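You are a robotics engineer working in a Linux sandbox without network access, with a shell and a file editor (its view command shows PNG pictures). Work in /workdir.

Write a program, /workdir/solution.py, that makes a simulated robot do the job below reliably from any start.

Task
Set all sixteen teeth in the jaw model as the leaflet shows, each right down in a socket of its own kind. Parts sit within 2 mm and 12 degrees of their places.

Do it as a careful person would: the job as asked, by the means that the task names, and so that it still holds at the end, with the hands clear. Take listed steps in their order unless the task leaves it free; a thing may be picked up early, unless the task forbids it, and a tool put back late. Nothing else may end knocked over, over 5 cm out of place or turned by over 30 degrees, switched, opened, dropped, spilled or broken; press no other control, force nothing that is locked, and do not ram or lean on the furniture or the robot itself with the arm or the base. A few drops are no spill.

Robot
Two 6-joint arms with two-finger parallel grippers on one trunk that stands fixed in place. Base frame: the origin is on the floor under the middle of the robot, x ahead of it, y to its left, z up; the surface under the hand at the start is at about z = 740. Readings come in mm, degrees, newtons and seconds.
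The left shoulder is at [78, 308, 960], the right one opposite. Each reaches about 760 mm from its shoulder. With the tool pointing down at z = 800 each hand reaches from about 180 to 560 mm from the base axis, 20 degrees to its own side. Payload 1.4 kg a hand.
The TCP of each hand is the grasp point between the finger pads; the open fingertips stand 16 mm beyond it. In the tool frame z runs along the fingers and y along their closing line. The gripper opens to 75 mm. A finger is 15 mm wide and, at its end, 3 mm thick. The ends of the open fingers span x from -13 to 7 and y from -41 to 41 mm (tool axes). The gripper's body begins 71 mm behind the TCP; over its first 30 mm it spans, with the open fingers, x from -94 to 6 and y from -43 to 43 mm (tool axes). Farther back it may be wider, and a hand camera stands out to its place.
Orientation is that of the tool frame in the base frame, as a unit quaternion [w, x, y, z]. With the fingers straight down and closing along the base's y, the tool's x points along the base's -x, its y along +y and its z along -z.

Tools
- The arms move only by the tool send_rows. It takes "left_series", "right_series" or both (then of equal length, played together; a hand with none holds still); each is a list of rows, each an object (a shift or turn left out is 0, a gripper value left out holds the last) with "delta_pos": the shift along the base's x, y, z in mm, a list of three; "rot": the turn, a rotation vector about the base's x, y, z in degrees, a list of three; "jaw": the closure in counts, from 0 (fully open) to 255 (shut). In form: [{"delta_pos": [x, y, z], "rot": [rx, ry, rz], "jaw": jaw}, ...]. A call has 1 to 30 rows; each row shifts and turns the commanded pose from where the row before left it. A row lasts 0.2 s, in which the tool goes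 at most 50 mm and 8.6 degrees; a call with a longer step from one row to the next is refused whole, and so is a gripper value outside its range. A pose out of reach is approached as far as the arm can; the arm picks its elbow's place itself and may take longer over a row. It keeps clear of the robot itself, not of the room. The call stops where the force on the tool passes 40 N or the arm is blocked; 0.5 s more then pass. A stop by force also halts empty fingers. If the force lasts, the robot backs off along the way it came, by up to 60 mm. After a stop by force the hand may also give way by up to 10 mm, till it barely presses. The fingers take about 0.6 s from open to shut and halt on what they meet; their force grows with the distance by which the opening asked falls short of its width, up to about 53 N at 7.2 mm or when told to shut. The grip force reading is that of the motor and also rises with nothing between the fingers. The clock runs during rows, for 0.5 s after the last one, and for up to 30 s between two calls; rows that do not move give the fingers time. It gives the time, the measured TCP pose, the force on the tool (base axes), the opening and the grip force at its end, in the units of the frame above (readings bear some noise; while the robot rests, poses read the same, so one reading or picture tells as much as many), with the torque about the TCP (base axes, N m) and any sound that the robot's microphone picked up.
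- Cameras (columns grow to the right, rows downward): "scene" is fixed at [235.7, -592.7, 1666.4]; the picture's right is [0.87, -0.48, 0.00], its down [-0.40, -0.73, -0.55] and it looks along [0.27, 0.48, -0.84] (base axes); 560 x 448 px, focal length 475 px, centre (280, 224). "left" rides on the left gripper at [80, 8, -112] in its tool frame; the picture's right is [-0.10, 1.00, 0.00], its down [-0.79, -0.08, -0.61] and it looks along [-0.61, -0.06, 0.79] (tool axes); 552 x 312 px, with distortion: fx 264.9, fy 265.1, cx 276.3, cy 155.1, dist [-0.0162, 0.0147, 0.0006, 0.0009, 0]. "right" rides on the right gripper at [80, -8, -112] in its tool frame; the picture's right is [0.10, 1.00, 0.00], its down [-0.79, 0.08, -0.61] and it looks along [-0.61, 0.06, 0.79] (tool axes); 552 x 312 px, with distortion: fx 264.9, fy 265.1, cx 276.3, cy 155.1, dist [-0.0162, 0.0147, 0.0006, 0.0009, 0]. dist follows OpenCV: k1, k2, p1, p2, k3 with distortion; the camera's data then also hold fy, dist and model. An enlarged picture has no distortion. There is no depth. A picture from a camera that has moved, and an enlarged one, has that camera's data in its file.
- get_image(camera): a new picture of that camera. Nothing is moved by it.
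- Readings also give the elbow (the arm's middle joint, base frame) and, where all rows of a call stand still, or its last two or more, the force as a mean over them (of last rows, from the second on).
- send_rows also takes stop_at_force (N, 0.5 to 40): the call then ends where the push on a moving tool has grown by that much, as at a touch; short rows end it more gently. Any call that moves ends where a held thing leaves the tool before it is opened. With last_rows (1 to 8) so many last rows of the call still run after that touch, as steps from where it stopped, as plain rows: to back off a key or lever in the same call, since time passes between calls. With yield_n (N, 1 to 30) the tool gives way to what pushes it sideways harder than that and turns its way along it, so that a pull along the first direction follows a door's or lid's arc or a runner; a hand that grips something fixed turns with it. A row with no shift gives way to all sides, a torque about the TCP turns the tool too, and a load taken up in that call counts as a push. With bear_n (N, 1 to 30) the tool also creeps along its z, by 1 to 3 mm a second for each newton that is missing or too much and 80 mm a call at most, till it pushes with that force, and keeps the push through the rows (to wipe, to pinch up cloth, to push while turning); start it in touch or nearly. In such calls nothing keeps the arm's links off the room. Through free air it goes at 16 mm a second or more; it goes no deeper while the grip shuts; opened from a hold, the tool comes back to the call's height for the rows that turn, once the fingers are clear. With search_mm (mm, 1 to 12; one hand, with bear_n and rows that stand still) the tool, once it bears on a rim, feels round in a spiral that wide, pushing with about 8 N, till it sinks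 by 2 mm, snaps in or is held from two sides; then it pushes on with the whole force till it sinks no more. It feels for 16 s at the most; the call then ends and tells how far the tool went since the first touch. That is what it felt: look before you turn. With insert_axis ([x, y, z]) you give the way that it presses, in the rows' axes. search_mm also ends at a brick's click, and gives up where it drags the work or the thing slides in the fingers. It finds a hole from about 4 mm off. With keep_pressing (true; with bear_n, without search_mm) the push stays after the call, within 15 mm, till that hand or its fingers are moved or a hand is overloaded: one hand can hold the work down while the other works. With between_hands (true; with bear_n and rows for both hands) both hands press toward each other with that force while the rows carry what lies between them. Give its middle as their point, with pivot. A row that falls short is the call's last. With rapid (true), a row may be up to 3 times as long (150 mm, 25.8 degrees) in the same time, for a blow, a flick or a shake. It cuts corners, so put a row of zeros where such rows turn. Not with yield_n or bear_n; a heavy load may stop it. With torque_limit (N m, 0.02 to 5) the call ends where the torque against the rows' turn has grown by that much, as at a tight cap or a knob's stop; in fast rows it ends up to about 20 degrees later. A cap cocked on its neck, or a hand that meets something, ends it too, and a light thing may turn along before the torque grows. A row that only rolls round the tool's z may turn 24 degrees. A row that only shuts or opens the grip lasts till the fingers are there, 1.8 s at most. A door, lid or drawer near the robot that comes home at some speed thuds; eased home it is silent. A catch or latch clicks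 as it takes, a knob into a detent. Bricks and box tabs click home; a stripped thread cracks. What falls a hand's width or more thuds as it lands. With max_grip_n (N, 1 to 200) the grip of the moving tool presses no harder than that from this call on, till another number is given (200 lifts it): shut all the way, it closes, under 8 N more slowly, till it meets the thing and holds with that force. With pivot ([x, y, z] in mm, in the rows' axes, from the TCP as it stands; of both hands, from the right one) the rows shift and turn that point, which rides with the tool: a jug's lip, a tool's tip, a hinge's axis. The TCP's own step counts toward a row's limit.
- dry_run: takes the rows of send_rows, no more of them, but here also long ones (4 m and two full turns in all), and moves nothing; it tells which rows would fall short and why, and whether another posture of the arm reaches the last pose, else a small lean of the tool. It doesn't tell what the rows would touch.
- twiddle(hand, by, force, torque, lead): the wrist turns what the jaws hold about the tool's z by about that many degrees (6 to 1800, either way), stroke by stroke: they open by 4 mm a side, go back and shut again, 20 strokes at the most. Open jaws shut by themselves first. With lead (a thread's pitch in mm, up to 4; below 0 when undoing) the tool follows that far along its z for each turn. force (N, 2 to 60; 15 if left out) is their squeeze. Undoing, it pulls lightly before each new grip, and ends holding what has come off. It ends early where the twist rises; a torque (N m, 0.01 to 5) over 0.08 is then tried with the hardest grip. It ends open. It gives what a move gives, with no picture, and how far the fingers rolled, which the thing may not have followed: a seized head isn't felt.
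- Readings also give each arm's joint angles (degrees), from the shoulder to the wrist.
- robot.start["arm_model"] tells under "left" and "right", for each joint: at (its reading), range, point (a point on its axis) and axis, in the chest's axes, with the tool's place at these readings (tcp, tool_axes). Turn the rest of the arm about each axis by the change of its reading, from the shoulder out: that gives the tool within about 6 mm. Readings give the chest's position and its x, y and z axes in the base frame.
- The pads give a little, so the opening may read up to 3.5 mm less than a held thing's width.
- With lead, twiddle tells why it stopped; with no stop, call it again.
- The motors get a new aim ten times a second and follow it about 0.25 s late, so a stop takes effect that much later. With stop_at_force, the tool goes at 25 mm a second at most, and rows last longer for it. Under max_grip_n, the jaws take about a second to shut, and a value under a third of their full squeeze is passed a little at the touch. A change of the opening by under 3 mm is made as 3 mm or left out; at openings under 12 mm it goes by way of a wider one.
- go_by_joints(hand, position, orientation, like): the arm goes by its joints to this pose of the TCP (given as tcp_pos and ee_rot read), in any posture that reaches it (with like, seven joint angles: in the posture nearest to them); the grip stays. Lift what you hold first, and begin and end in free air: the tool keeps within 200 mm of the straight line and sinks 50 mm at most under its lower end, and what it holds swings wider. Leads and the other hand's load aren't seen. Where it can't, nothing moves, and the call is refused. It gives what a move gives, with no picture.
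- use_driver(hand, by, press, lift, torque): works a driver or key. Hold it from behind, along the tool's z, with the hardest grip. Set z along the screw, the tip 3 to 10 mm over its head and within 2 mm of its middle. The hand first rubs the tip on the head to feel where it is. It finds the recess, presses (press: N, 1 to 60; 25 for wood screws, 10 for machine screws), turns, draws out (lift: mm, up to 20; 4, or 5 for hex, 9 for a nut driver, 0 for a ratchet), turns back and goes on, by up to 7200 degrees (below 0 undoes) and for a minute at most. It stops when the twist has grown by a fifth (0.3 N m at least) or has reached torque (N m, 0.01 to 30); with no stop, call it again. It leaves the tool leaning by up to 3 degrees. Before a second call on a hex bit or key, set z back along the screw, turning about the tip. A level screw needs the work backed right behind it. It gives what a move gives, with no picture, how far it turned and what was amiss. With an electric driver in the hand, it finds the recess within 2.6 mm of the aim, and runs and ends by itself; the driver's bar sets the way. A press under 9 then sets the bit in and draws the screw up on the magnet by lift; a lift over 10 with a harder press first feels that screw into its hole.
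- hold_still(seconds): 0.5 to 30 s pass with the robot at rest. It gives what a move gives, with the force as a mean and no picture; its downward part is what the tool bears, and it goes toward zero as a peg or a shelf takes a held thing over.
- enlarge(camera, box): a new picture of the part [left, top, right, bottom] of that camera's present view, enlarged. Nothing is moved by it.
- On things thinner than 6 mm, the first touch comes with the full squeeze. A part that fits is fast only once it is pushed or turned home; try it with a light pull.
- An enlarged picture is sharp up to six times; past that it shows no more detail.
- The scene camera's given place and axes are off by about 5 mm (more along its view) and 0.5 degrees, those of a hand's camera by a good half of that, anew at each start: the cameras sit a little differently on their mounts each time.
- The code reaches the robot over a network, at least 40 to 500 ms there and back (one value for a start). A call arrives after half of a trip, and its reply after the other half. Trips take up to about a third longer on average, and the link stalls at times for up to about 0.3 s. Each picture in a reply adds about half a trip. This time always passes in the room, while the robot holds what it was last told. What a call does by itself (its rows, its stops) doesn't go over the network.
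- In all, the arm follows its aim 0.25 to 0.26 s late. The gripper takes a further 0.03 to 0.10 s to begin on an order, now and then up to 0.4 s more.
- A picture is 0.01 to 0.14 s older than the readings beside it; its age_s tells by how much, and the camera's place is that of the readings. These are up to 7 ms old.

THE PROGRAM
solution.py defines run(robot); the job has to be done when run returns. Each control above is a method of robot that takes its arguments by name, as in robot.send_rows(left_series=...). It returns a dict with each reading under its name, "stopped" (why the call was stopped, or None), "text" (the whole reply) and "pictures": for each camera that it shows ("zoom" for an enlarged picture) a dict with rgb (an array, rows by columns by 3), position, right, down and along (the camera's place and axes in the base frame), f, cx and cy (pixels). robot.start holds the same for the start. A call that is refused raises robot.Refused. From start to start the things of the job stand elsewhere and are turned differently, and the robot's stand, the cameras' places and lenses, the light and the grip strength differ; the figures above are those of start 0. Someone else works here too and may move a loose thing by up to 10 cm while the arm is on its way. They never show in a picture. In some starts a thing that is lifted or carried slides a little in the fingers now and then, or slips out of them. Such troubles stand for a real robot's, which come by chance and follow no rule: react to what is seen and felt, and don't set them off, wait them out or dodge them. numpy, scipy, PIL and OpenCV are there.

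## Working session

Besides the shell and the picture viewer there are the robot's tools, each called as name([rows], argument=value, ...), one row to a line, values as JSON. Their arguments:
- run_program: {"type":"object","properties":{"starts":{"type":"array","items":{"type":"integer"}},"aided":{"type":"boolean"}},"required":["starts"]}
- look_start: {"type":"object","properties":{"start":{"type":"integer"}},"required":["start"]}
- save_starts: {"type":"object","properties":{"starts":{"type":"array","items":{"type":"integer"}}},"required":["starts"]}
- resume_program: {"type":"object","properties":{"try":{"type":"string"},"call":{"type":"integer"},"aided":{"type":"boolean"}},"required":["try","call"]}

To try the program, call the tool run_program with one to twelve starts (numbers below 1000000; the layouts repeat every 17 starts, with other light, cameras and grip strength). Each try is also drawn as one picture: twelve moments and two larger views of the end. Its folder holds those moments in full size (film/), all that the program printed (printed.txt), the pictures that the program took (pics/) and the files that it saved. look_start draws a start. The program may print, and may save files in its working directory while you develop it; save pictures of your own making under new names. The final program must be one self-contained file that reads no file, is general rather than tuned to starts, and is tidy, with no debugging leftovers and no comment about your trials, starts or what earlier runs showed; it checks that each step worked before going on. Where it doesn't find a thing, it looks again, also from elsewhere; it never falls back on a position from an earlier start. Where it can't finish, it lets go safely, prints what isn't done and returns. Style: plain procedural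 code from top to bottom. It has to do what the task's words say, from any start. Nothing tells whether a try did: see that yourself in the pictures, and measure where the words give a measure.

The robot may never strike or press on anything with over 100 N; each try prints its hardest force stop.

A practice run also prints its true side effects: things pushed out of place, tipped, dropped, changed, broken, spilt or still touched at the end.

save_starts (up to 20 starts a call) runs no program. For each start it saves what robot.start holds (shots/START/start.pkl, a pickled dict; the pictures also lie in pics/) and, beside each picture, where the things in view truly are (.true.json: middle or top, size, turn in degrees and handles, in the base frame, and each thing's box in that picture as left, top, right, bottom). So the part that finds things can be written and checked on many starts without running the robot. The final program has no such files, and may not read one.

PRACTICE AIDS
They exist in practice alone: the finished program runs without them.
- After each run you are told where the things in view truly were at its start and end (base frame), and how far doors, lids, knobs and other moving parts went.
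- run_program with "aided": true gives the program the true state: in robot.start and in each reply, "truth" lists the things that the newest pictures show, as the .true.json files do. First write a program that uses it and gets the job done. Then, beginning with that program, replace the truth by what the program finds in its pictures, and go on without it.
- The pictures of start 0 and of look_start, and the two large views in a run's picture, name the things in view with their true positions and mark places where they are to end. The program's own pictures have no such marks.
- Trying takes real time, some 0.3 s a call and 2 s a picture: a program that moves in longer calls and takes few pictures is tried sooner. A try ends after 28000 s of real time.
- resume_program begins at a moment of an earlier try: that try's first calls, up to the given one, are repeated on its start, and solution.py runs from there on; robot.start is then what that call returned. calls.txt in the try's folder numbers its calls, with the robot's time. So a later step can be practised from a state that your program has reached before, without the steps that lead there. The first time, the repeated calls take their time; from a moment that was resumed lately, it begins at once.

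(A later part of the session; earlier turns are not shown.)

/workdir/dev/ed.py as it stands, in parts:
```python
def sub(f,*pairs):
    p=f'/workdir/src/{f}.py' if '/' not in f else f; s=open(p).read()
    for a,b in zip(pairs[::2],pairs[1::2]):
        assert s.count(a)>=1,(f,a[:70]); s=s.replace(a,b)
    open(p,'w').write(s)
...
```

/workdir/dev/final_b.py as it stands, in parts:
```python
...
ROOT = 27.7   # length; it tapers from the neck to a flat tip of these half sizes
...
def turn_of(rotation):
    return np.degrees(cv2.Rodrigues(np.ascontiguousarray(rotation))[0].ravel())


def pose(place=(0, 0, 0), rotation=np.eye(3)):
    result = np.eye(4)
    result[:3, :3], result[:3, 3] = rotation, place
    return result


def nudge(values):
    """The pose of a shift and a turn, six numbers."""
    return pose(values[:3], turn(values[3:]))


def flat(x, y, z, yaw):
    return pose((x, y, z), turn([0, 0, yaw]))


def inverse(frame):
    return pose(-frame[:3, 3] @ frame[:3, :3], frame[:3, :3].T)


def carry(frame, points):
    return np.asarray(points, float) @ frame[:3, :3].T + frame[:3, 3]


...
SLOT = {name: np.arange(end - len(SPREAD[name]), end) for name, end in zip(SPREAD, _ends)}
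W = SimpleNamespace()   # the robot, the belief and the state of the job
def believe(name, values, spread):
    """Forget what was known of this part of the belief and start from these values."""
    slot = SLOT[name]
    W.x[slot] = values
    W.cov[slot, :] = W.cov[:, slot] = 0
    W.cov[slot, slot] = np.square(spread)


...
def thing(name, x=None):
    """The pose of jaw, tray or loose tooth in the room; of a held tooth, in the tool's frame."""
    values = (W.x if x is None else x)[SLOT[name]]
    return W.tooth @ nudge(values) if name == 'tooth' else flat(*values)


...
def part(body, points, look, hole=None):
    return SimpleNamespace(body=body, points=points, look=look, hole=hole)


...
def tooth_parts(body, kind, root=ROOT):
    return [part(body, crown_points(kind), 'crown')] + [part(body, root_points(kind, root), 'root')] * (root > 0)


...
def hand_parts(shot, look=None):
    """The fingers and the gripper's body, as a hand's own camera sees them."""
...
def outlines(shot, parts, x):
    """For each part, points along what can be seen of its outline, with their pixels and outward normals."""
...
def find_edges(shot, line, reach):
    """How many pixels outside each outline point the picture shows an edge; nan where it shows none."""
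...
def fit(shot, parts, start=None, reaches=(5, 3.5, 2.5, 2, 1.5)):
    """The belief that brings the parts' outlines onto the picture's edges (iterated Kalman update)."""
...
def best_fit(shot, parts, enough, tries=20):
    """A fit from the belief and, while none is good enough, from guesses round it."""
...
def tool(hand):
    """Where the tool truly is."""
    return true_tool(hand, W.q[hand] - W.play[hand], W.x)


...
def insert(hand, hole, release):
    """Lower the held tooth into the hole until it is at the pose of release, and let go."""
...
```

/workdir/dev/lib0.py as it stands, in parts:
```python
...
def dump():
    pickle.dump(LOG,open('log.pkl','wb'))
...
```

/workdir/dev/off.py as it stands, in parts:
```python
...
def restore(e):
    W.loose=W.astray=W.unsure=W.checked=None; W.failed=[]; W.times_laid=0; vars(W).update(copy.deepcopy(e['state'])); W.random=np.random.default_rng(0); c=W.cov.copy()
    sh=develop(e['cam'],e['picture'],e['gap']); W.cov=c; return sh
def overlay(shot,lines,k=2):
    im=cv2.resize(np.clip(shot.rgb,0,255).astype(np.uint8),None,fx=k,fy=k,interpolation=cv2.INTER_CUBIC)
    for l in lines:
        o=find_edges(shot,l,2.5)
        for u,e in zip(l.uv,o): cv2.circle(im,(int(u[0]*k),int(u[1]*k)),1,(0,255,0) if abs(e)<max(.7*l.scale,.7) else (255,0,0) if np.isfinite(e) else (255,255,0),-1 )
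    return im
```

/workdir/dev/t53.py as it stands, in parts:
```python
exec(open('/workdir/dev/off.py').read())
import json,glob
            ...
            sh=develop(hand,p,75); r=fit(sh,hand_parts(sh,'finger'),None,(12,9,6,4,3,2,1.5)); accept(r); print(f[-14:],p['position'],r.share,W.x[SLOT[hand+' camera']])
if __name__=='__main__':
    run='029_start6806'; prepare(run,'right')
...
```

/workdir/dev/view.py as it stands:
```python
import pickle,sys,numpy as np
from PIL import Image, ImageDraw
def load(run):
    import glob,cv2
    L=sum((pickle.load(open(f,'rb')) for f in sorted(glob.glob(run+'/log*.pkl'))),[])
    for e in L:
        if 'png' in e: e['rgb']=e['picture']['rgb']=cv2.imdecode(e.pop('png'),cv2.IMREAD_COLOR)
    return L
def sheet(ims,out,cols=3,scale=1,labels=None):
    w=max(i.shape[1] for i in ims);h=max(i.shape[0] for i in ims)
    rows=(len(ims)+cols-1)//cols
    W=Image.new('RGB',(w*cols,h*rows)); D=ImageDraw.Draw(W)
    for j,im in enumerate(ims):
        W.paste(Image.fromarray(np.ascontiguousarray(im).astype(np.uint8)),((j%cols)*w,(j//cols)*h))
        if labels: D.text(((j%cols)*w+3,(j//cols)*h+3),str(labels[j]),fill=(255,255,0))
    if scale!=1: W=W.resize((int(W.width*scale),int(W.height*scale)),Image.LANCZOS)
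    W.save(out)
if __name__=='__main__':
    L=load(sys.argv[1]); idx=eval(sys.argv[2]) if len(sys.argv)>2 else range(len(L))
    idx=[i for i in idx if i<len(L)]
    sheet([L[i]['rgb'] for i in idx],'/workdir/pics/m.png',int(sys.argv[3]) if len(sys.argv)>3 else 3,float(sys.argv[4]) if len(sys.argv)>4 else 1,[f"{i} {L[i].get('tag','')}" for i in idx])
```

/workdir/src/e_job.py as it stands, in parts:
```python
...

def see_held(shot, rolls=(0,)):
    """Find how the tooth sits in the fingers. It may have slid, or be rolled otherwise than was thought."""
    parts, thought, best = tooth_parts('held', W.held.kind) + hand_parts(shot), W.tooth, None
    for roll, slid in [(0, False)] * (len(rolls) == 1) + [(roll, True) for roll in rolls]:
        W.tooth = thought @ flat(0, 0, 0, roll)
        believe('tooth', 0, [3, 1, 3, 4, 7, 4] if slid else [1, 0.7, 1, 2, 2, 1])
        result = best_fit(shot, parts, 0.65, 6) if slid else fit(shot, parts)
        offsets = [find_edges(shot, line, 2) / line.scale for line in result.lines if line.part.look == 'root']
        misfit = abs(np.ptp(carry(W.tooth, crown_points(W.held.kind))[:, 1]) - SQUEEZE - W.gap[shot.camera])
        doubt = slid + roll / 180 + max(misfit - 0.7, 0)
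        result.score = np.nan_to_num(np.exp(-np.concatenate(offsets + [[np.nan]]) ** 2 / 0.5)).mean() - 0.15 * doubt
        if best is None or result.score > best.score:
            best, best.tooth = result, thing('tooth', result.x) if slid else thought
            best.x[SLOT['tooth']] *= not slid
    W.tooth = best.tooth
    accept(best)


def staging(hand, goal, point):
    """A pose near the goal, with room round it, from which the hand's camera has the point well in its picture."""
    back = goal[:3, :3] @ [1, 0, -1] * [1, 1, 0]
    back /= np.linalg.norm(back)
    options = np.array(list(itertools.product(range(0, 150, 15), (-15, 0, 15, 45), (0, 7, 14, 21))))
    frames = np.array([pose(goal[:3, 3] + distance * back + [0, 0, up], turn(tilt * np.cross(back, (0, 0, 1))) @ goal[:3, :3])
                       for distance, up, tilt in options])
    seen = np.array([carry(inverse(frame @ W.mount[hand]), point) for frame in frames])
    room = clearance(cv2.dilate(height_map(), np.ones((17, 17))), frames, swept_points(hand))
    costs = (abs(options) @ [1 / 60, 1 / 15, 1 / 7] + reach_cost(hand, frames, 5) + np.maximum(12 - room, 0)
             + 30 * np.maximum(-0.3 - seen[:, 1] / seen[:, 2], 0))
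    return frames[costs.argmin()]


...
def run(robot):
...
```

View /workdir/pics/m.png

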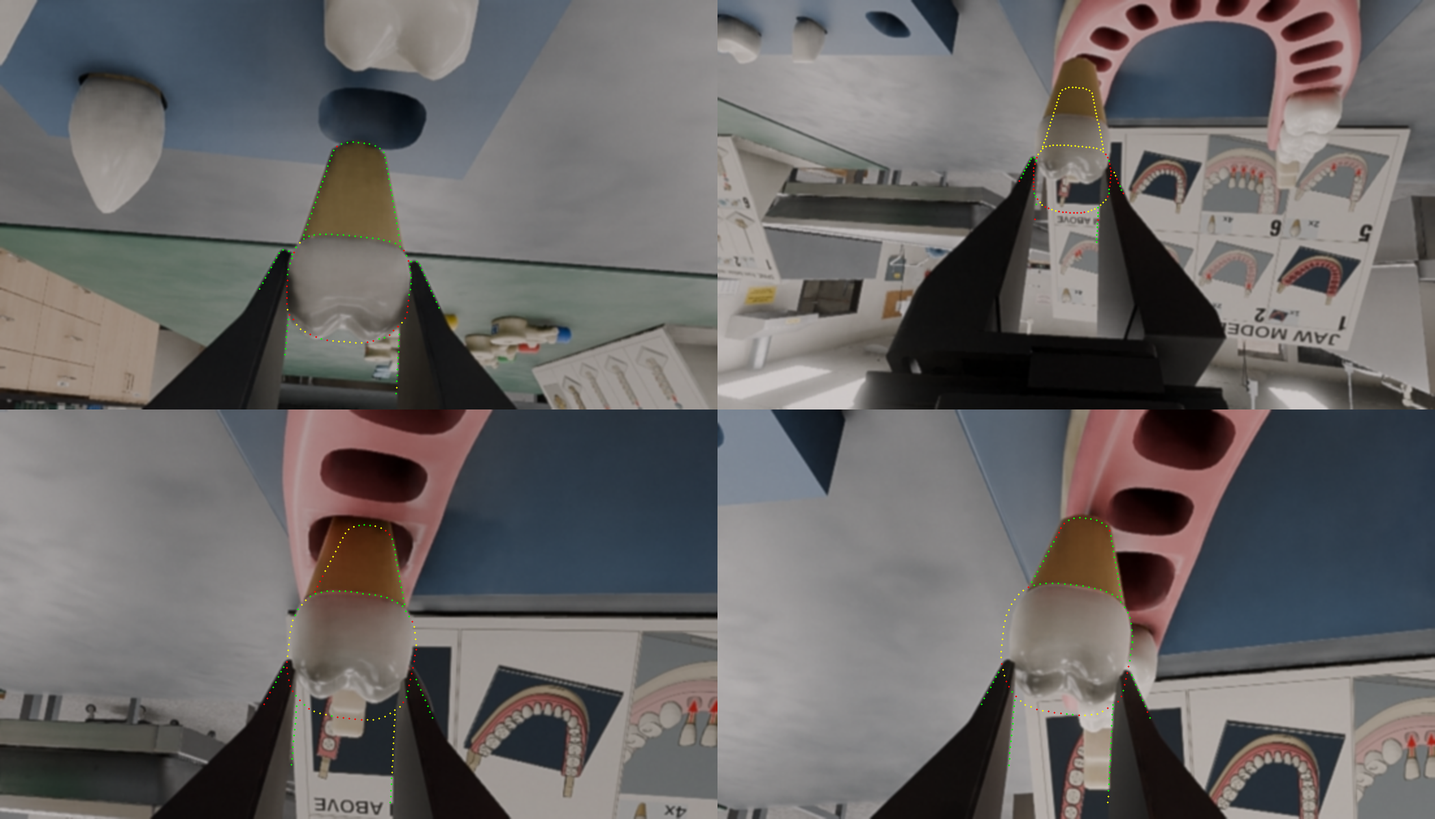

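```bash
cd /workdir && python3 - <<'EOF'
import glob,re,numpy as np
R=[];H=[]
for f in sorted(glob.glob('/workdir/runs/0[12]*/trace.txt')):
    if f.split('/')[-2][:3]<'018': continue
    L=open(f).read().split('\n')
    for i,l in enumerate(L):
        if l.startswith('  INSERT') and 'steer' in L[i-2]:
            v=[np.array(x.split(),float) for x in re.findall(r'\[([^\],]*)\]',L[i-2])[:3]]
            R.append((round(float(np.linalg.norm(v[1][:2])),1),v[1].tolist(),f.split('/')[-2],l[-14:],L[i+2][-6:]))
            for j in range(i-2,i-5,-1):
                if 'steer' not in L[j]: break
                v=[np.array(x.split(),float) for x in re.findall(r'\[([^\],]*)\]',L[j])[:3]]
                if v[0][2]<-12: H.append((round(float(np.linalg.norm(v[0][:2])),1),v[0].tolist(),f.split('/')[-2],l[-14:],L[i+2][-6:])); break
for X in (R,H):
    X.sort(); print(len(X), np.percentile([r[0] for r in X],[50,90,99])); [print(r) for r in X[-8:]]
EOF
ls runs/0{19,20,21,22,23}*/log0.pkl | wc -l; python3 - <<'EOF'
import sys; sys.path.insert(0,'/workdir/dev')
from view import sheet
from PIL import Image
import numpy as np,glob,json
fs=sorted(glob.glob('/workdir/runs/029_start6804/pics/*zoom.json'))
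print([(f[-13:-10],int(json.load(open(f))['f'])//100) for f in fs[45:110]])
EOF
```

```text
197 [1.    2.04  2.904]
(2.5, [-2.49, 0.39, -2.24], '022_start12', ' tray 1#20:wis', 'ter 27')
(2.6, [-2.56, -0.21, -1.77], '022_start5', ' tray 2#30:pre', '01.23]')
(2.6, [-2.55, -0.07, -1.34], '021_start3', '109] jaw#7:wis', 's True')
(2.6, [-2.44, -1.03, -3.26], '021_start11', '18] jaw#15:wis', 's True')
(2.8, [-2.29, 1.65, -1.54], '020_start11', '94] jaw#15:wis', 's True')
(2.9, [-2.84, -0.65, -5.39], '020_start0', '633] jaw#2:can', 'n True')
(3.0, [-3.0, -0.52, -5.3], '023_start3', '110] jaw#7:wis', 's True')
(3.4, [-3.29, -1.0, -5.05], '021_start5', '27] jaw#14:mol', 'l True')
197 [0.7  2.18 4.72]
(4.1, [-3.36, -2.38, -34.83], '020_start5', '69] jaw#12:pre', 'e True')
(4.1, [3.76, 1.66, -31.96], '018_start2', '25] jaw#14:mol', 'l True')
(4.2, [3.41, -2.51, -23.55], '018_start8', '548] jaw#8:inc', 'c True')
(4.2, [3.73, 1.85, -29.73], '022_start12', '390] jaw#6:mol', 'l True')
(4.3, [-3.92, 1.74, -30.42], '022_start12', ' tray 1#20:wis', 'ter 27')
(4.7, [4.65, -0.9, -21.39], '021_start11', '244] jaw#5:mol', 'l True')
(5.2, [4.76, 2.05, -24.33], '018_start2', '87] jaw#15:wis', 's True')
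(6.1, [-4.96, -3.6, -35.04], '020_start5', '11] jaw#11:pre', 'e True')
24
[('178', 4), ('186', 4), ('190', 2), ('193', 4), ('200', 4), ('202', 2), ('204', 4), ('213', 4), ('219', 2), ('221', 4), ('228', 4), ('231', 2), ('233', 4), ('240', 4), ('246', 2), ('248', 4), ('254', 4), ('257', 2), ('260', 4), ('269', 4), ('275', 2), ('277', 4), ('282', 4), ('284', 2), ('286', 4), ('293', 4), ('299', 2), ('301', 4), ('307', 4), ('312', 2), ('314', 2), ('316', 2), ('322', 2), ('324', 2), ('326', 2), ('328', 2), ('331', 2), ('333', 2), ('335', 2), ('337', 2), ('339', 2), ('344', 2), ('349', 2), ('351', 2), ('354', 2), ('356', 2), ('358', 2), ('360', 2), ('362', 2), ('367', 2), ('369', 2), ('371', 2), ('373', 2), ('376', 2), ('378', 4), ('395', 2), ('397', 2), ('400', 2), ('402', 2), ('405', 2), ('407', 4), ('412', 4), ('414', 2), ('416', 4), ('428', 4)]
```

```bash
cd /workdir && python3 - <<'EOF'
import sys; sys.path.insert(0,'dev')
from view import sheet
from PIL import Image
import numpy as np
ids=[299,301,307,312,316,322,328,333,339,344,349,356,362,369,376,378,395,407,412,416,428]
sheet([np.array(Image.open(f'runs/029_start6804/pics/{i:03d}_zoom.png').convert('RGB')) for i in ids],'pics/m.png',3,0.75,ids)
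EOF
```

```text
(no output)
```

View /workdir/pics/m.png

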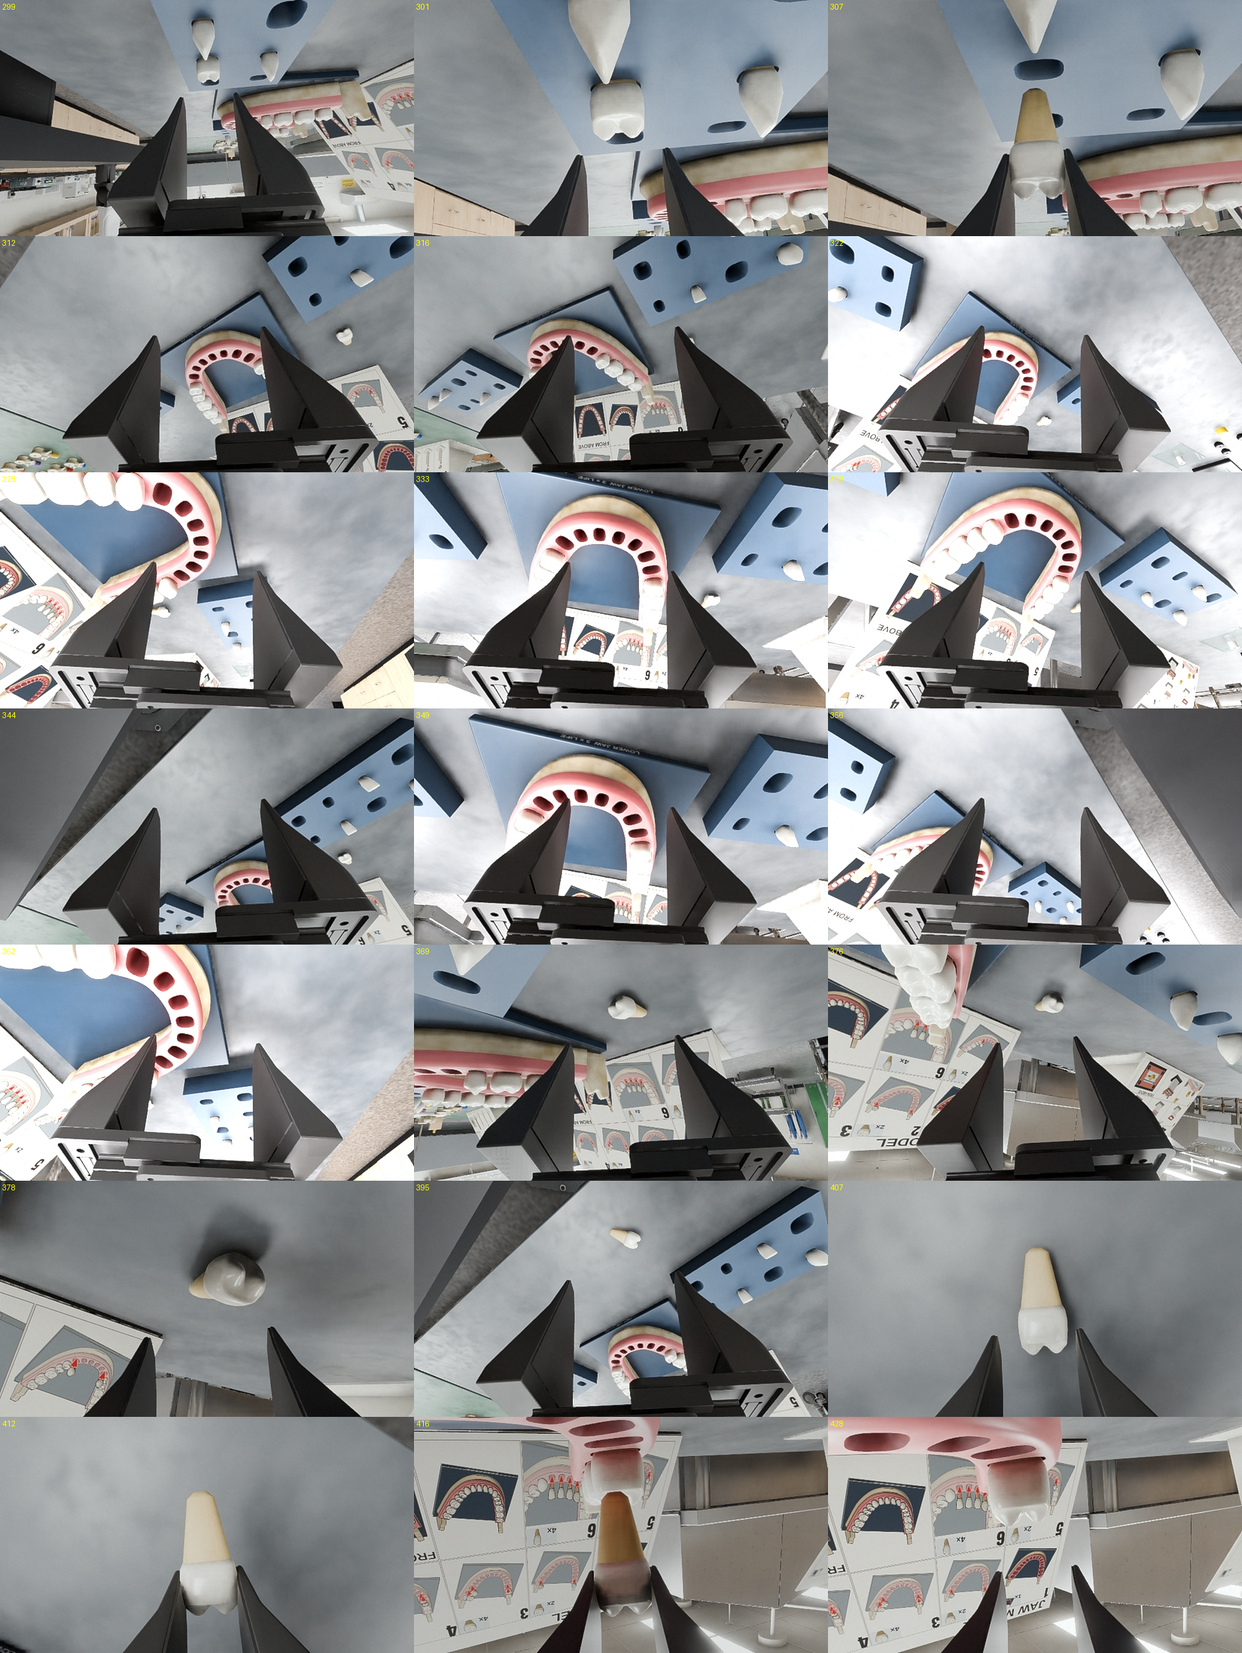

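```bash
cd /workdir && python3 - <<'EOF'
exec(open('/workdir/dev/ed.py').read())
sub('e_job', """It may have slid, or be rolled""", """It may have slid down, or be rolled""",
"""    for roll, slid in [(0, False)] * (len(rolls) == 1) + [(roll, True) for roll in rolls]:
        W.tooth = thought @ flat(0, 0, 0, roll)
""", """    for slid, roll, sunk in [(False, 0, 0)] * (len(rolls) == 1) + list(itertools.product([True], rolls, (0, 7, 14))):
        W.tooth = pose(-sunk * tool(shot.camera)[2, :3]) @ thought @ flat(0, 0, 0, roll)
""", "doubt = slid + roll / 180 + max", "doubt = slid + roll / 180 + sunk / 50 + max")
EOF
python3 dev/t53.py | grep -v float64
cat > dev/t54.py <<'EOF'
import sys,glob
exec(open('/workdir/dev/off.py').read())
new=see_held
s=open('/workdir/dev/src_v4/e_job.py').read(); exec(s[s.index('def see_held'):s.index('def staging')]); old=see_held
from multiprocessing import Pool
def job(run):
    L=load(run); out=[]
    for i,e in enumerate(L):
        h=e['state'].get('held')
        if h and e['cam']==h.hand and e['tag'] in('track','pick'):
            wide=e['picture']['f']<300; r=[]
            for f in (old,new):
                sh=restore(e); t0=thing('tooth'); T=W.tooth; c=time.process_time()
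                if not(wide and f is old): f(sh)
                r.append((thing('tooth'),W.tooth is not T,time.process_time()-c))
            d=inverse(r[0][0])@r[1][0]
            out.append((run[-14:],i,e['tag'],wide,h.kind,r[0][1],r[1][1],carry(d,(0,0,-ROOT))+[0,0,ROOT],turn_of(d[:3,:3]),r[1][2]))
    return out
if __name__=='__main__':
    runs=[f[:-9] for f in sorted(glob.glob('/workdir/runs/02[1-7]*/log0.pkl'))]
    with Pool(2) as p: R=sum(p.map(job,runs,1),[])
    pickle.dump(R,open('/workdir/dev/t54.pkl','wb'))
    for wide in (False,True):
        X=[r for r in R if r[3]==wide]; print(wide,len(X),'slid old',sum(r[5] for r in X),'new',sum(r[6] for r in X),'time',np.mean([r[9] for r in X]),np.percentile([np.linalg.norm(r[7]) for r in X],[50,90,99]))
        for r in X:
            if np.linalg.norm(r[7])>3.5: print('  ',*r[:9])
EOF
OMP_NUM_THREADS=1 OPENBLAS_NUM_THREADS=1 timeout 570 python3 dev/t54.py
```

```text
/033_zoom.json [352.1, -245.9, 1086.7] 0.9577464788732394 [ 2.37 -1.5   4.39  0.05  0.05 -0.02]
41.72242445592269
225 [ 5.93  0.23 17.82] [   0.23 -138.08    0.5 ]
227 [14.5   0.21 27.6 ] [   1.58 -140.42    0.08]
230 [16.04  0.08 26.54] [   1.01 -135.79   -0.2 ]
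235 [16.39  0.41 26.89] [   1.88 -138.76    2.78]
False 363 slid old 13 new 19 time 0.18524111842424237 [0.   0.   7.78]
   ns/021_start11 71 pick False molar False True [ 2.02 -1.32 -3.65] [-2.34  0.13  4.85]
   ns/021_start11 73 track False molar True True [ 3.03  3.33 -5.22] [5.28 0.57 2.61]
   uns/021_start2 95 pick False molar False True [ 5.64  0.17 -2.11] [ 0.11 -1.11 -2.79]
   uns/021_start3 87 pick False molar True True [-2.06 -0.4  -6.95] [ -0.72  -2.19 -11.44]
   uns/021_start3 89 track False molar True True [-3.72 -3.21 -2.39] [-4.31  1.93  0.54]
   uns/021_start7 42 track False molar False True [ 8.81  2.91 -2.45] [ 4.59 -9.01  2.68]
   ns/022_start12 79 pick False molar False True [-7.11 -0.46 -5.51] [0.07 8.77 2.18]
   uns/023_start2 118 pick False premolar True True [-5.59  2.36 -8.42] [ 2.09  6.17 -1.11]
   uns/023_start2 137 pick False canine False True [ 7.24  0.77 -4.61] [ 0.89 -1.19 -0.93]
True 163 slid old 0 new 10 time 0.21718989155828225 [ 0.63  1.34 13.9 ]
   ns/021_start11 72 track True molar False True [ 2.68  0.94 -5.59] [2.42 0.5  2.26]
   uns/021_start2 61 track True molar False True [ 2.39 -2.06 -1.73] [-4.97 -4.53  0.37]
   uns/021_start2 102 track True molar False True [13.34  0.51 -3.47] [  0.2  -24.52   2.55]
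   uns/021_start5 34 track True molar False True [-3.43 -1.01 -4.57] [-2.62 12.02 -0.57]
   uns/022_start3 63 track True molar False True [10.2  -0.54 -9.95] [ -2.26 -15.76   0.53]
   uns/022_start5 35 track True molar False True [-3.11 -0.87 -5.64] [-1.65 15.51 -0.78]
   uns/023_start2 67 track True molar False True [10.73  0.22 -8.75] [  2.01 -15.26  -4.46]
   uns/023_start2 119 track True premolar False True [-13.82   2.06  -0.45] [ 0.44 24.62 -3.38]
```

View /workdir/pics/m.png

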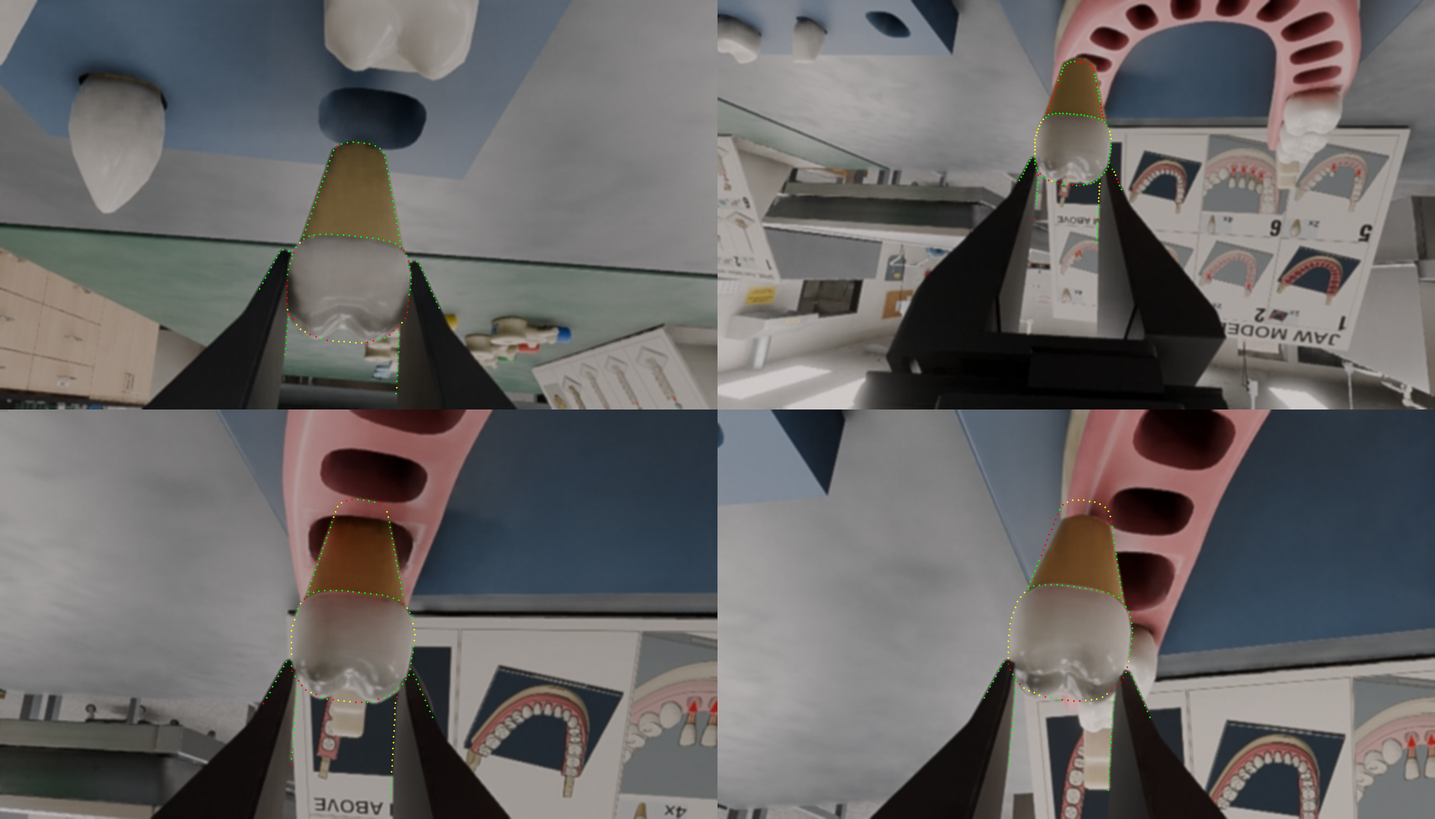

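```bash
cd /workdir && cat > dev/t55.py <<'EOF'
s=open('/workdir/dev/t54.py').read(); exec(s[:s.index("if __name__")])
R=pickle.load(open('/workdir/dev/t54.pkl','rb')); ims=[];lab=[]; cache={}
for r in R:
    if np.linalg.norm(r[7])>3.5:
        run='/workdir/runs/'+r[0].split('/')[-1]
        if run not in cache: cache={run:load(run)}
        e=cache[run][r[1]]
        for f in (old,new):
            sh=restore(e)
            if not(r[3] and f is old): f(sh)
            k=2 if r[3] else 1.25
            im=overlay(sh,outlines(sh,tooth_parts('held',W.held.kind)+hand_parts(sh),W.x),k)
            c=int(277*k); ims.append(im[40:360,c-88:c+88]); lab.append(f"{run[-11:]} {r[1]} {r[2]} {e['gap']}" if f is old else 'new')
sheet(ims,'/workdir/pics/m.png',8,1,lab)
EOF
python3 dev/t55.py
```

```text
(no output)
```

View /workdir/pics/m.png

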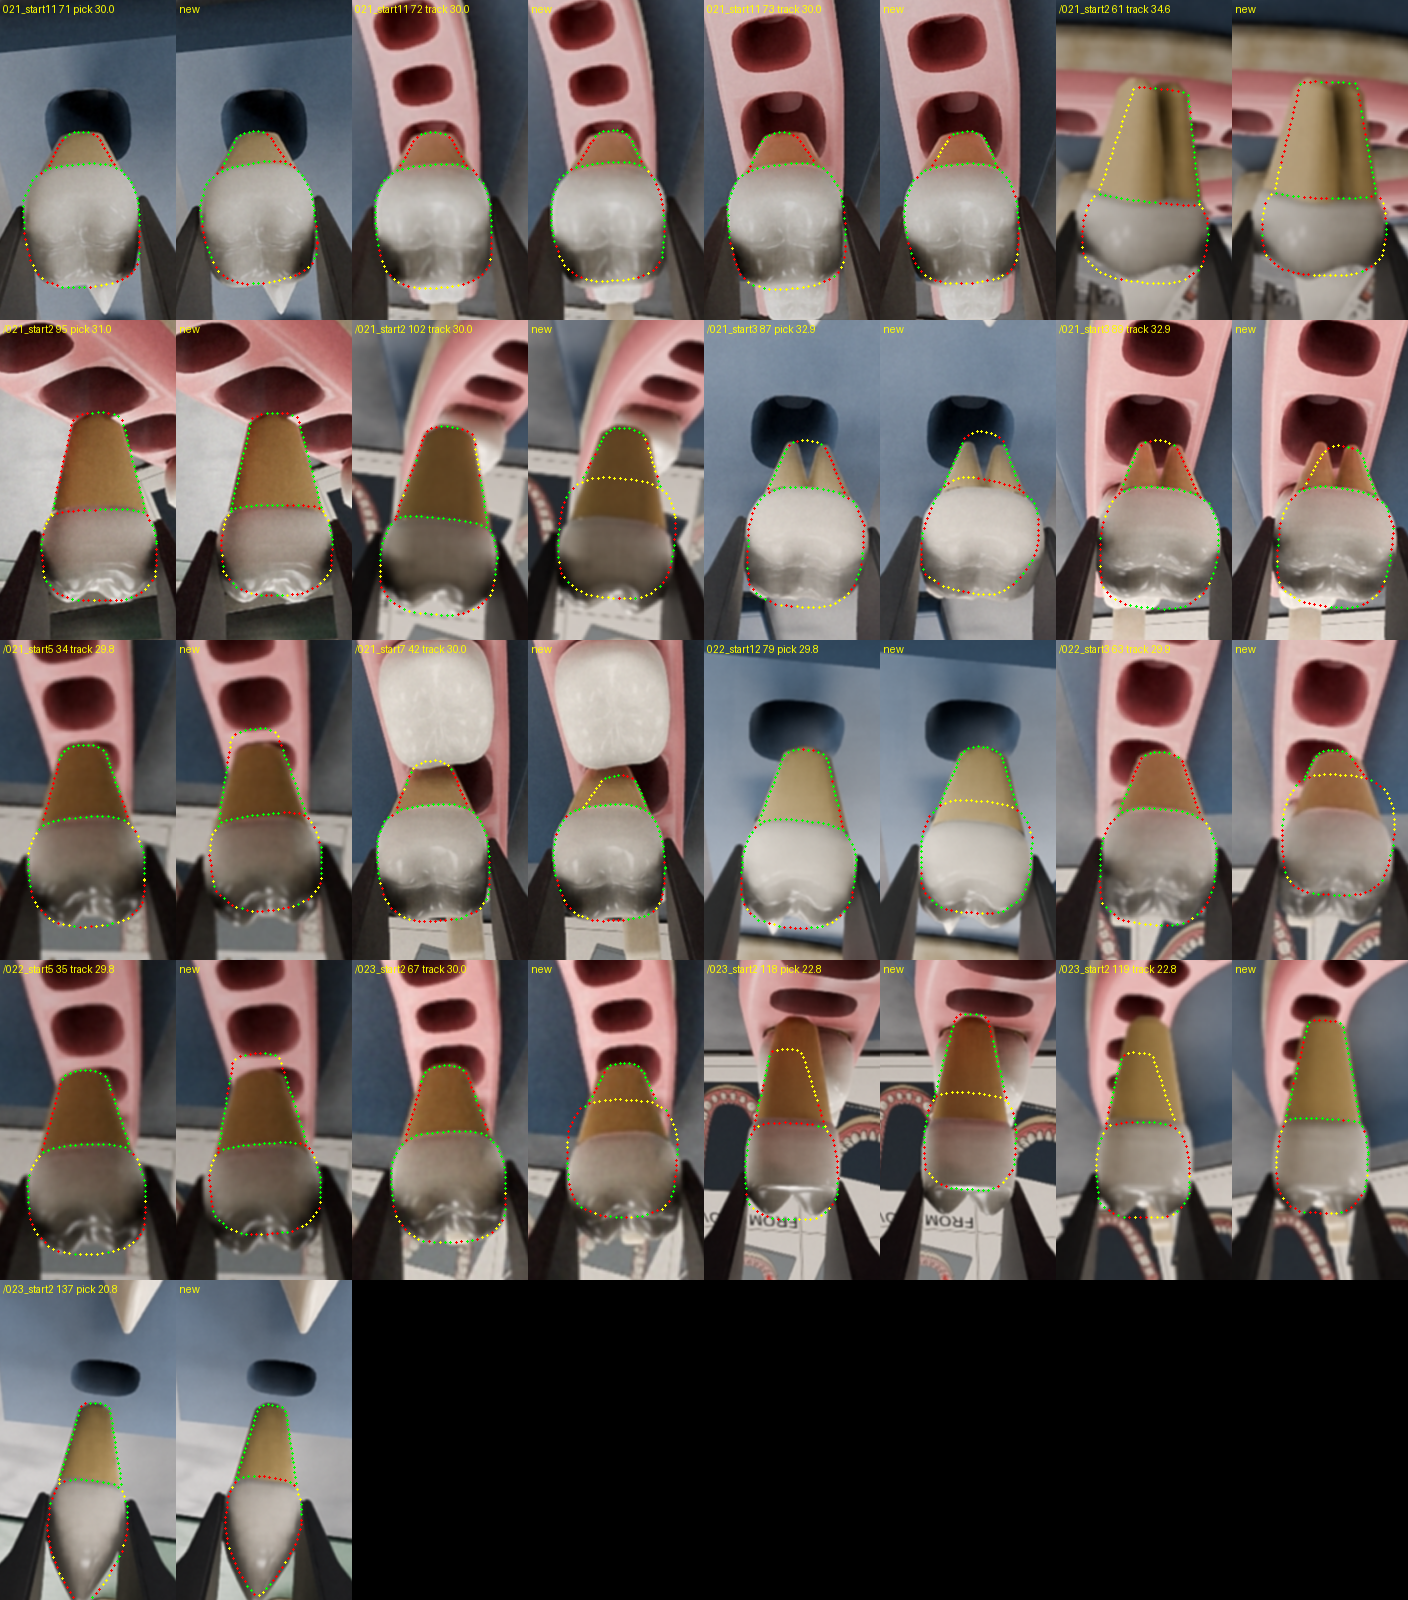

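```bash
cd /workdir && cat > dev/t56.py <<'EOF'
import sys,glob
exec(open('/workdir/dev/off.py').read())
from multiprocessing import Pool
def hyps(shot):
    parts, thought, out = tooth_parts('held', W.held.kind) + hand_parts(shot), W.tooth, []
    for slid, sunk, wide in [(0,0,0),(1,0,1),(1,7,1),(1,14,1),(1,5,0),(1,10,0),(1,15,0)]:
        W.tooth = pose(-sunk * tool(shot.camera)[2, :3]) @ thought
        believe('tooth', 0, [3, 1, 3, 4, 7, 4] if wide else [1, 0.7, 1, 2, 2, 1])
        if slid and not wide:
            d=(tool(shot.camera)@W.tooth)[2,:3]; s=SLOT['tooth'][:3]; W.cov[np.ix_(s,s)]+=16*np.outer(d,d)
        r = best_fit(shot, parts, 0.65, 6) if wide else fit(shot, parts)
        sc=[]
        for look in ('root','crown','neck'):
            o=[(find_edges(shot,l,2)/l.scale)[(l.points[:,2]<4) | (look!='neck')] for l in r.lines if l.part.look==look.replace('neck','crown')]
            v=np.nan_to_num(np.exp(-np.concatenate(o+[[np.nan]])**2/0.5)); sc+=[v.mean(),len(v)]
        t=thing('tooth',r.x); out.append([slid,sunk,wide,*sc,*carry(t,(0,0,-ROOT)),*t[:3,3]])
    return np.array(out)
def job(run):
    L=load(run); out=[]; rng=np.random.default_rng(len(L)); ok=False
    for i,e in enumerate(L):
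        h=e['state'].get('held')
        if e['tag']=='pick': ok=not L[i-1]['state'].get('loose')
        if ok and h and e['cam']==h.hand and e['tag'] in('track','pick'):
            sh=restore(e); a=hyps(sh); T=thing('tooth',e['state']['x'])
            sh=restore(e); s=rng.uniform(3,16); W.tooth=pose(s*tool(sh.camera)[2,:3])@W.tooth@pose((0,0,10))@nudge([rng.normal(0,.7),0,0,0,rng.normal(0,3),0])@pose((0,0,-10)); b=hyps(sh)
            out.append(dict(run=run,i=i,wide=e['picture']['f']<300,kind=h.kind,a=a,b=b,s=s,R=T[:3,:3]))
    return out
if __name__=='__main__':
    runs=[f[:-9] for f in sorted(glob.glob('/workdir/runs/02[0-7]*/log0.pkl')+glob.glob('/workdir/runs/019*/log0.pkl'))]
    with Pool(2) as p: R=sum(p.map(job,runs,1),[])
    pickle.dump(R,open('/workdir/dev/t56.pkl','wb')); print(len(R))
EOF
OMP_NUM_THREADS=1 OPENBLAS_NUM_THREADS=1 timeout 570 python3 dev/t56.py
cat > dev/t57.py <<'EOF'
import pickle,numpy as np
R=pickle.load(open('/workdir/dev/t56.pkl','rb'))
def ev(name,idx,f):
    res=[]
    for wide in (0,1):
      for key in 'ab':
        E=[]
        for r in R:
            if r['wide']!=wide: continue
            H=r[key][idx]; k=np.argmax(f(H)); d=(H[k,9:12]-r['a'][0,9:12])
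            E.append(np.linalg.norm(d))
        E=np.array(E); res.append(f"{'CW'[wide]}{key} >3.5:{(E>3.5).sum():3d} >7:{(E>7).sum():3d}/{len(E)}")
    print(f'{name:28s}',' | '.join(res))
root=lambda H:H[:,3]
both=lambda H:(H[:,3]*H[:,4]+H[:,5]*H[:,6])/(H[:,4]+H[:,6])
neck=lambda H:(H[:,3]*H[:,4]+H[:,7]*H[:,8])/(H[:,4]+H[:,8])
half=lambda H:(H[:,3]+H[:,5])/2
for hn,idx in (('old',[0,1]),('wide3',[0,1,2,3]),('narrow',[0,4,5,6]),('narrow+1',[0,1,4,5,6])):
    for sn,s in (('root',root),('both',both),('neck',neck),('half',half)):
        for p,q in ((.15,0),(.1,.1)):
            ev(f'{hn} {sn} {p} {q}',idx,lambda H:s(H)-p*H[:,0]-q*H[:,2])
EOF
python3 dev/t57.py
```

```text
505
old root 0.15 0              Ca >3.5:  0 >7:  0/384 | Cb >3.5:238 >7:138/384 | Wa >3.5:  2 >7:  0/121 | Wb >3.5: 76 >7: 48/121
old root 0.1 0.1             Ca >3.5:  0 >7:  0/384 | Cb >3.5:241 >7:140/384 | Wa >3.5:  2 >7:  0/121 | Wb >3.5: 77 >7: 50/121
old both 0.15 0              Ca >3.5:  0 >7:  0/384 | Cb >3.5:230 >7:139/384 | Wa >3.5:  1 >7:  0/121 | Wb >3.5: 76 >7: 50/121
old both 0.1 0.1             Ca >3.5:  0 >7:  0/384 | Cb >3.5:237 >7:140/384 | Wa >3.5:  1 >7:  0/121 | Wb >3.5: 77 >7: 52/121
old neck 0.15 0              Ca >3.5:  0 >7:  0/384 | Cb >3.5:226 >7:137/384 | Wa >3.5:  2 >7:  0/121 | Wb >3.5: 76 >7: 49/121
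old neck 0.1 0.1             Ca >3.5:  0 >7:  0/384 | Cb >3.5:232 >7:138/384 | Wa >3.5:  1 >7:  0/121 | Wb >3.5: 76 >7: 48/121
old half 0.15 0              Ca >3.5:  0 >7:  0/384 | Cb >3.5:232 >7:138/384 | Wa >3.5:  1 >7:  0/121 | Wb >3.5: 76 >7: 48/121
old half 0.1 0.1             Ca >3.5:  0 >7:  0/384 | Cb >3.5:238 >7:140/384 | Wa >3.5:  1 >7:  0/121 | Wb >3.5: 77 >7: 50/121
wide3 root 0.15 0            Ca >3.5: 12 >7:  6/384 | Cb >3.5: 99 >7: 20/384 | Wa >3.5: 10 >7:  4/121 | Wb >3.5: 38 >7:  7/121
wide3 root 0.1 0.1           Ca >3.5:  6 >7:  3/384 | Cb >3.5:101 >7: 20/384 | Wa >3.5:  7 >7:  3/121 | Wb >3.5: 40 >7:  8/121
wide3 both 0.15 0            Ca >3.5:  0 >7:  0/384 | Cb >3.5: 51 >7:  7/384 | Wa >3.5:  1 >7:  0/121 | Wb >3.5: 30 >7:  6/121
wide3 both 0.1 0.1           Ca >3.5:  0 >7:  0/384 | Cb >3.5: 60 >7:  8/384 | Wa >3.5:  1 >7:  0/121 | Wb >3.5: 32 >7:  6/121
wide3 neck 0.15 0            Ca >3.5:  0 >7:  0/384 | Cb >3.5: 69 >7: 11/384 | Wa >3.5:  4 >7:  1/121 | Wb >3.5: 29 >7:  5/121
wide3 neck 0.1 0.1           Ca >3.5:  0 >7:  0/384 | Cb >3.5: 75 >7: 12/384 | Wa >3.5:  1 >7:  0/121 | Wb >3.5: 29 >7:  5/121
wide3 half 0.15 0            Ca >3.5:  0 >7:  0/384 | Cb >3.5: 63 >7: 10/384 | Wa >3.5:  1 >7:  0/121 | Wb >3.5: 32 >7:  9/121
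wide3 half 0.1 0.1           Ca >3.5:  0 >7:  0/384 | Cb >3.5: 73 >7: 11/384 | Wa >3.5:  1 >7:  0/121 | Wb >3.5: 35 >7:  9/121
narrow root 0.15 0           Ca >3.5:  1 >7:  0/384 | Cb >3.5: 59 >7:  7/384 | Wa >3.5:  2 >7:  0/121 | Wb >3.5: 29 >7:  4/121
narrow root 0.1 0.1          Ca >3.5:  1 >7:  0/384 | Cb >3.5: 53 >7:  5/384 | Wa >3.5:  4 >7:  0/121 | Wb >3.5: 28 >7:  3/121
narrow both 0.15 0           Ca >3.5:  0 >7:  0/384 | Cb >3.5: 44 >7:  7/384 | Wa >3.5:  0 >7:  0/121 | Wb >3.5: 21 >7:  3/121
narrow both 0.1 0.1          Ca >3.5:  0 >7:  0/384 | Cb >3.5: 40 >7:  6/384 | Wa >3.5:  0 >7:  0/121 | Wb >3.5: 21 >7:  2/121
narrow neck 0.15 0           Ca >3.5:  0 >7:  0/384 | Cb >3.5: 41 >7:  3/384 | Wa >3.5:  0 >7:  0/121 | Wb >3.5: 18 >7:  1/121
narrow neck 0.1 0.1          Ca >3.5:  0 >7:  0/384 | Cb >3.5: 39 >7:  2/384 | Wa >3.5:  0 >7:  0/121 | Wb >3.5: 18 >7:  1/121
narrow half 0.15 0           Ca >3.5:  0 >7:  0/384 | Cb >3.5: 48 >7:  8/384 | Wa >3.5:  0 >7:  0/121 | Wb >3.5: 21 >7:  3/121
narrow half 0.1 0.1          Ca >3.5:  0 >7:  0/384 | Cb >3.5: 43 >7:  5/384 | Wa >3.5:  0 >7:  0/121 | Wb >3.5: 21 >7:  3/121
narrow+1 root 0.15 0         Ca >3.5:  1 >7:  0/384 | Cb >3.5: 99 >7: 20/384 | Wa >3.5:  4 >7:  0/121 | Wb >3.5: 31 >7:  7/121
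narrow+1 root 0.1 0.1        Ca >3.5:  1 >7:  0/384 | Cb >3.5: 67 >7: 13/384 | Wa >3.5:  6 >7:  0/121 | Wb >3.5: 31 >7:  5/121
narrow+1 both 0.15 0         Ca >3.5:  0 >7:  0/384 | Cb >3.5: 68 >7: 13/384 | Wa >3.5:  1 >7:  0/121 | Wb >3.5: 26 >7:  6/121
narrow+1 both 0.1 0.1        Ca >3.5:  0 >7:  0/384 | Cb >3.5: 42 >7:  8/384 | Wa >3.5:  1 >7:  0/121 | Wb >3.5: 22 >7:  4/121
narrow+1 neck 0.15 0         Ca >3.5:  0 >7:  0/384 | Cb >3.5: 72 >7: 17/384 | Wa >3.5:  2 >7:  0/121 | Wb >3.5: 26 >7:  5/121
narrow+1 neck 0.1 0.1        Ca >3.5:  0 >7:  0/384 | Cb >3.5: 44 >7:  6/384 | Wa >3.5:  1 >7:  0/121 | Wb >3.5: 19 >7:  2/121
narrow+1 half 0.15 0         Ca >3.5:  0 >7:  0/384 | Cb >3.5: 71 >7: 17/384 | Wa >3.5:  1 >7:  0/121 | Wb >3.5: 28 >7:  6/121
narrow+1 half 0.1 0.1        Ca >3.5:  0 >7:  0/384 | Cb >3.5: 46 >7:  6/384 | Wa >3.5:  1 >7:  0/121 | Wb >3.5: 21 >7:  5/121
```

```bash
cd /workdir && grep -l rolls.pkl dev/*.py; for f in $(grep -l rolls.pkl dev/*.py); do echo "## $f"; cat $f; done | cut -c1-260
```

```text
dev/t42.py
dev/t43.py
## dev/t42.py
exec(open('/workdir/dev/off.py').read())
import glob,re
from multiprocessing import Pool
def job(run):
    txt=open(run+'/trace.txt').read().split('PICK call')[1:]
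    idx=[]
    for t in txt:
        h=t.split('\n')[0]
        m=re.search(r'pic (\d+) see_held',t)
        if 'loose' in h and '-> None' not in h and m: idx.append((int(m[1]),re.findall(r'CHECK_SEAT.*(True|False)',t)[:1]))
    if not idx: return []
    L=load(run); out=[]
    for i,ok in [a for a in idx if a[0]<len(L)]:
        out.append((run[-12:],i,ok,{k:L[i][k] for k in ('state','cam','picture','gap')}))
    return out
runs=sorted(glob.glob('/workdir/runs/01[78]*')+glob.glob('/workdir/runs/02*'))
with Pool(4) as p: R=sum(p.map(job,runs),[])
pickle.dump(R,open('/workdir/dev/rolls.pkl','wb')); print(len(R))
## dev/t43.py
exec(open('/workdir/dev/off.py').read())
R=pickle.load(open('/workdir/dev/rolls.pkl','rb'))
for run,i,ok,e in sorted(R,key=lambda r:r[3]['state']['held'].kind):
    shot=restore(e); parts, thought = tooth_parts('held', W.held.kind) + hand_parts(shot), W.tooth; s=''
    for roll in (0,90):
        W.tooth = thought @ flat(0, 0, 0, roll)
        believe('tooth', 0, [3, 1, 3, 4, 7, 4])
        result = best_fit(shot, parts, 0.65, 6)
        offsets = np.concatenate([find_edges(shot, line, 2) / line.scale for line in result.lines if line.part.look == 'root']+[[np.nan]])
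        co = np.concatenate([find_edges(shot, line, 2) / line.scale for line in result.lines if line.part.look == 'crown']+[[np.nan]])
        misfit = np.ptp(carry(thing('tooth', result.x), crown_points(W.held.kind))[:, 1]) - 1.4 - W.gap[shot.camera]
        s+=f" | root {np.nan_to_num(np.exp(-offsets**2/.5)).mean():.2f}/{len(offsets):2d} crown {np.nan_to_num(np.exp(-co**2/.5)).mean():.2f} mis {misfit:4.1f}"
    print(run,i,W.held.kind[:3],W.gap[shot.camera],''.join(ok)[:1],s)
```

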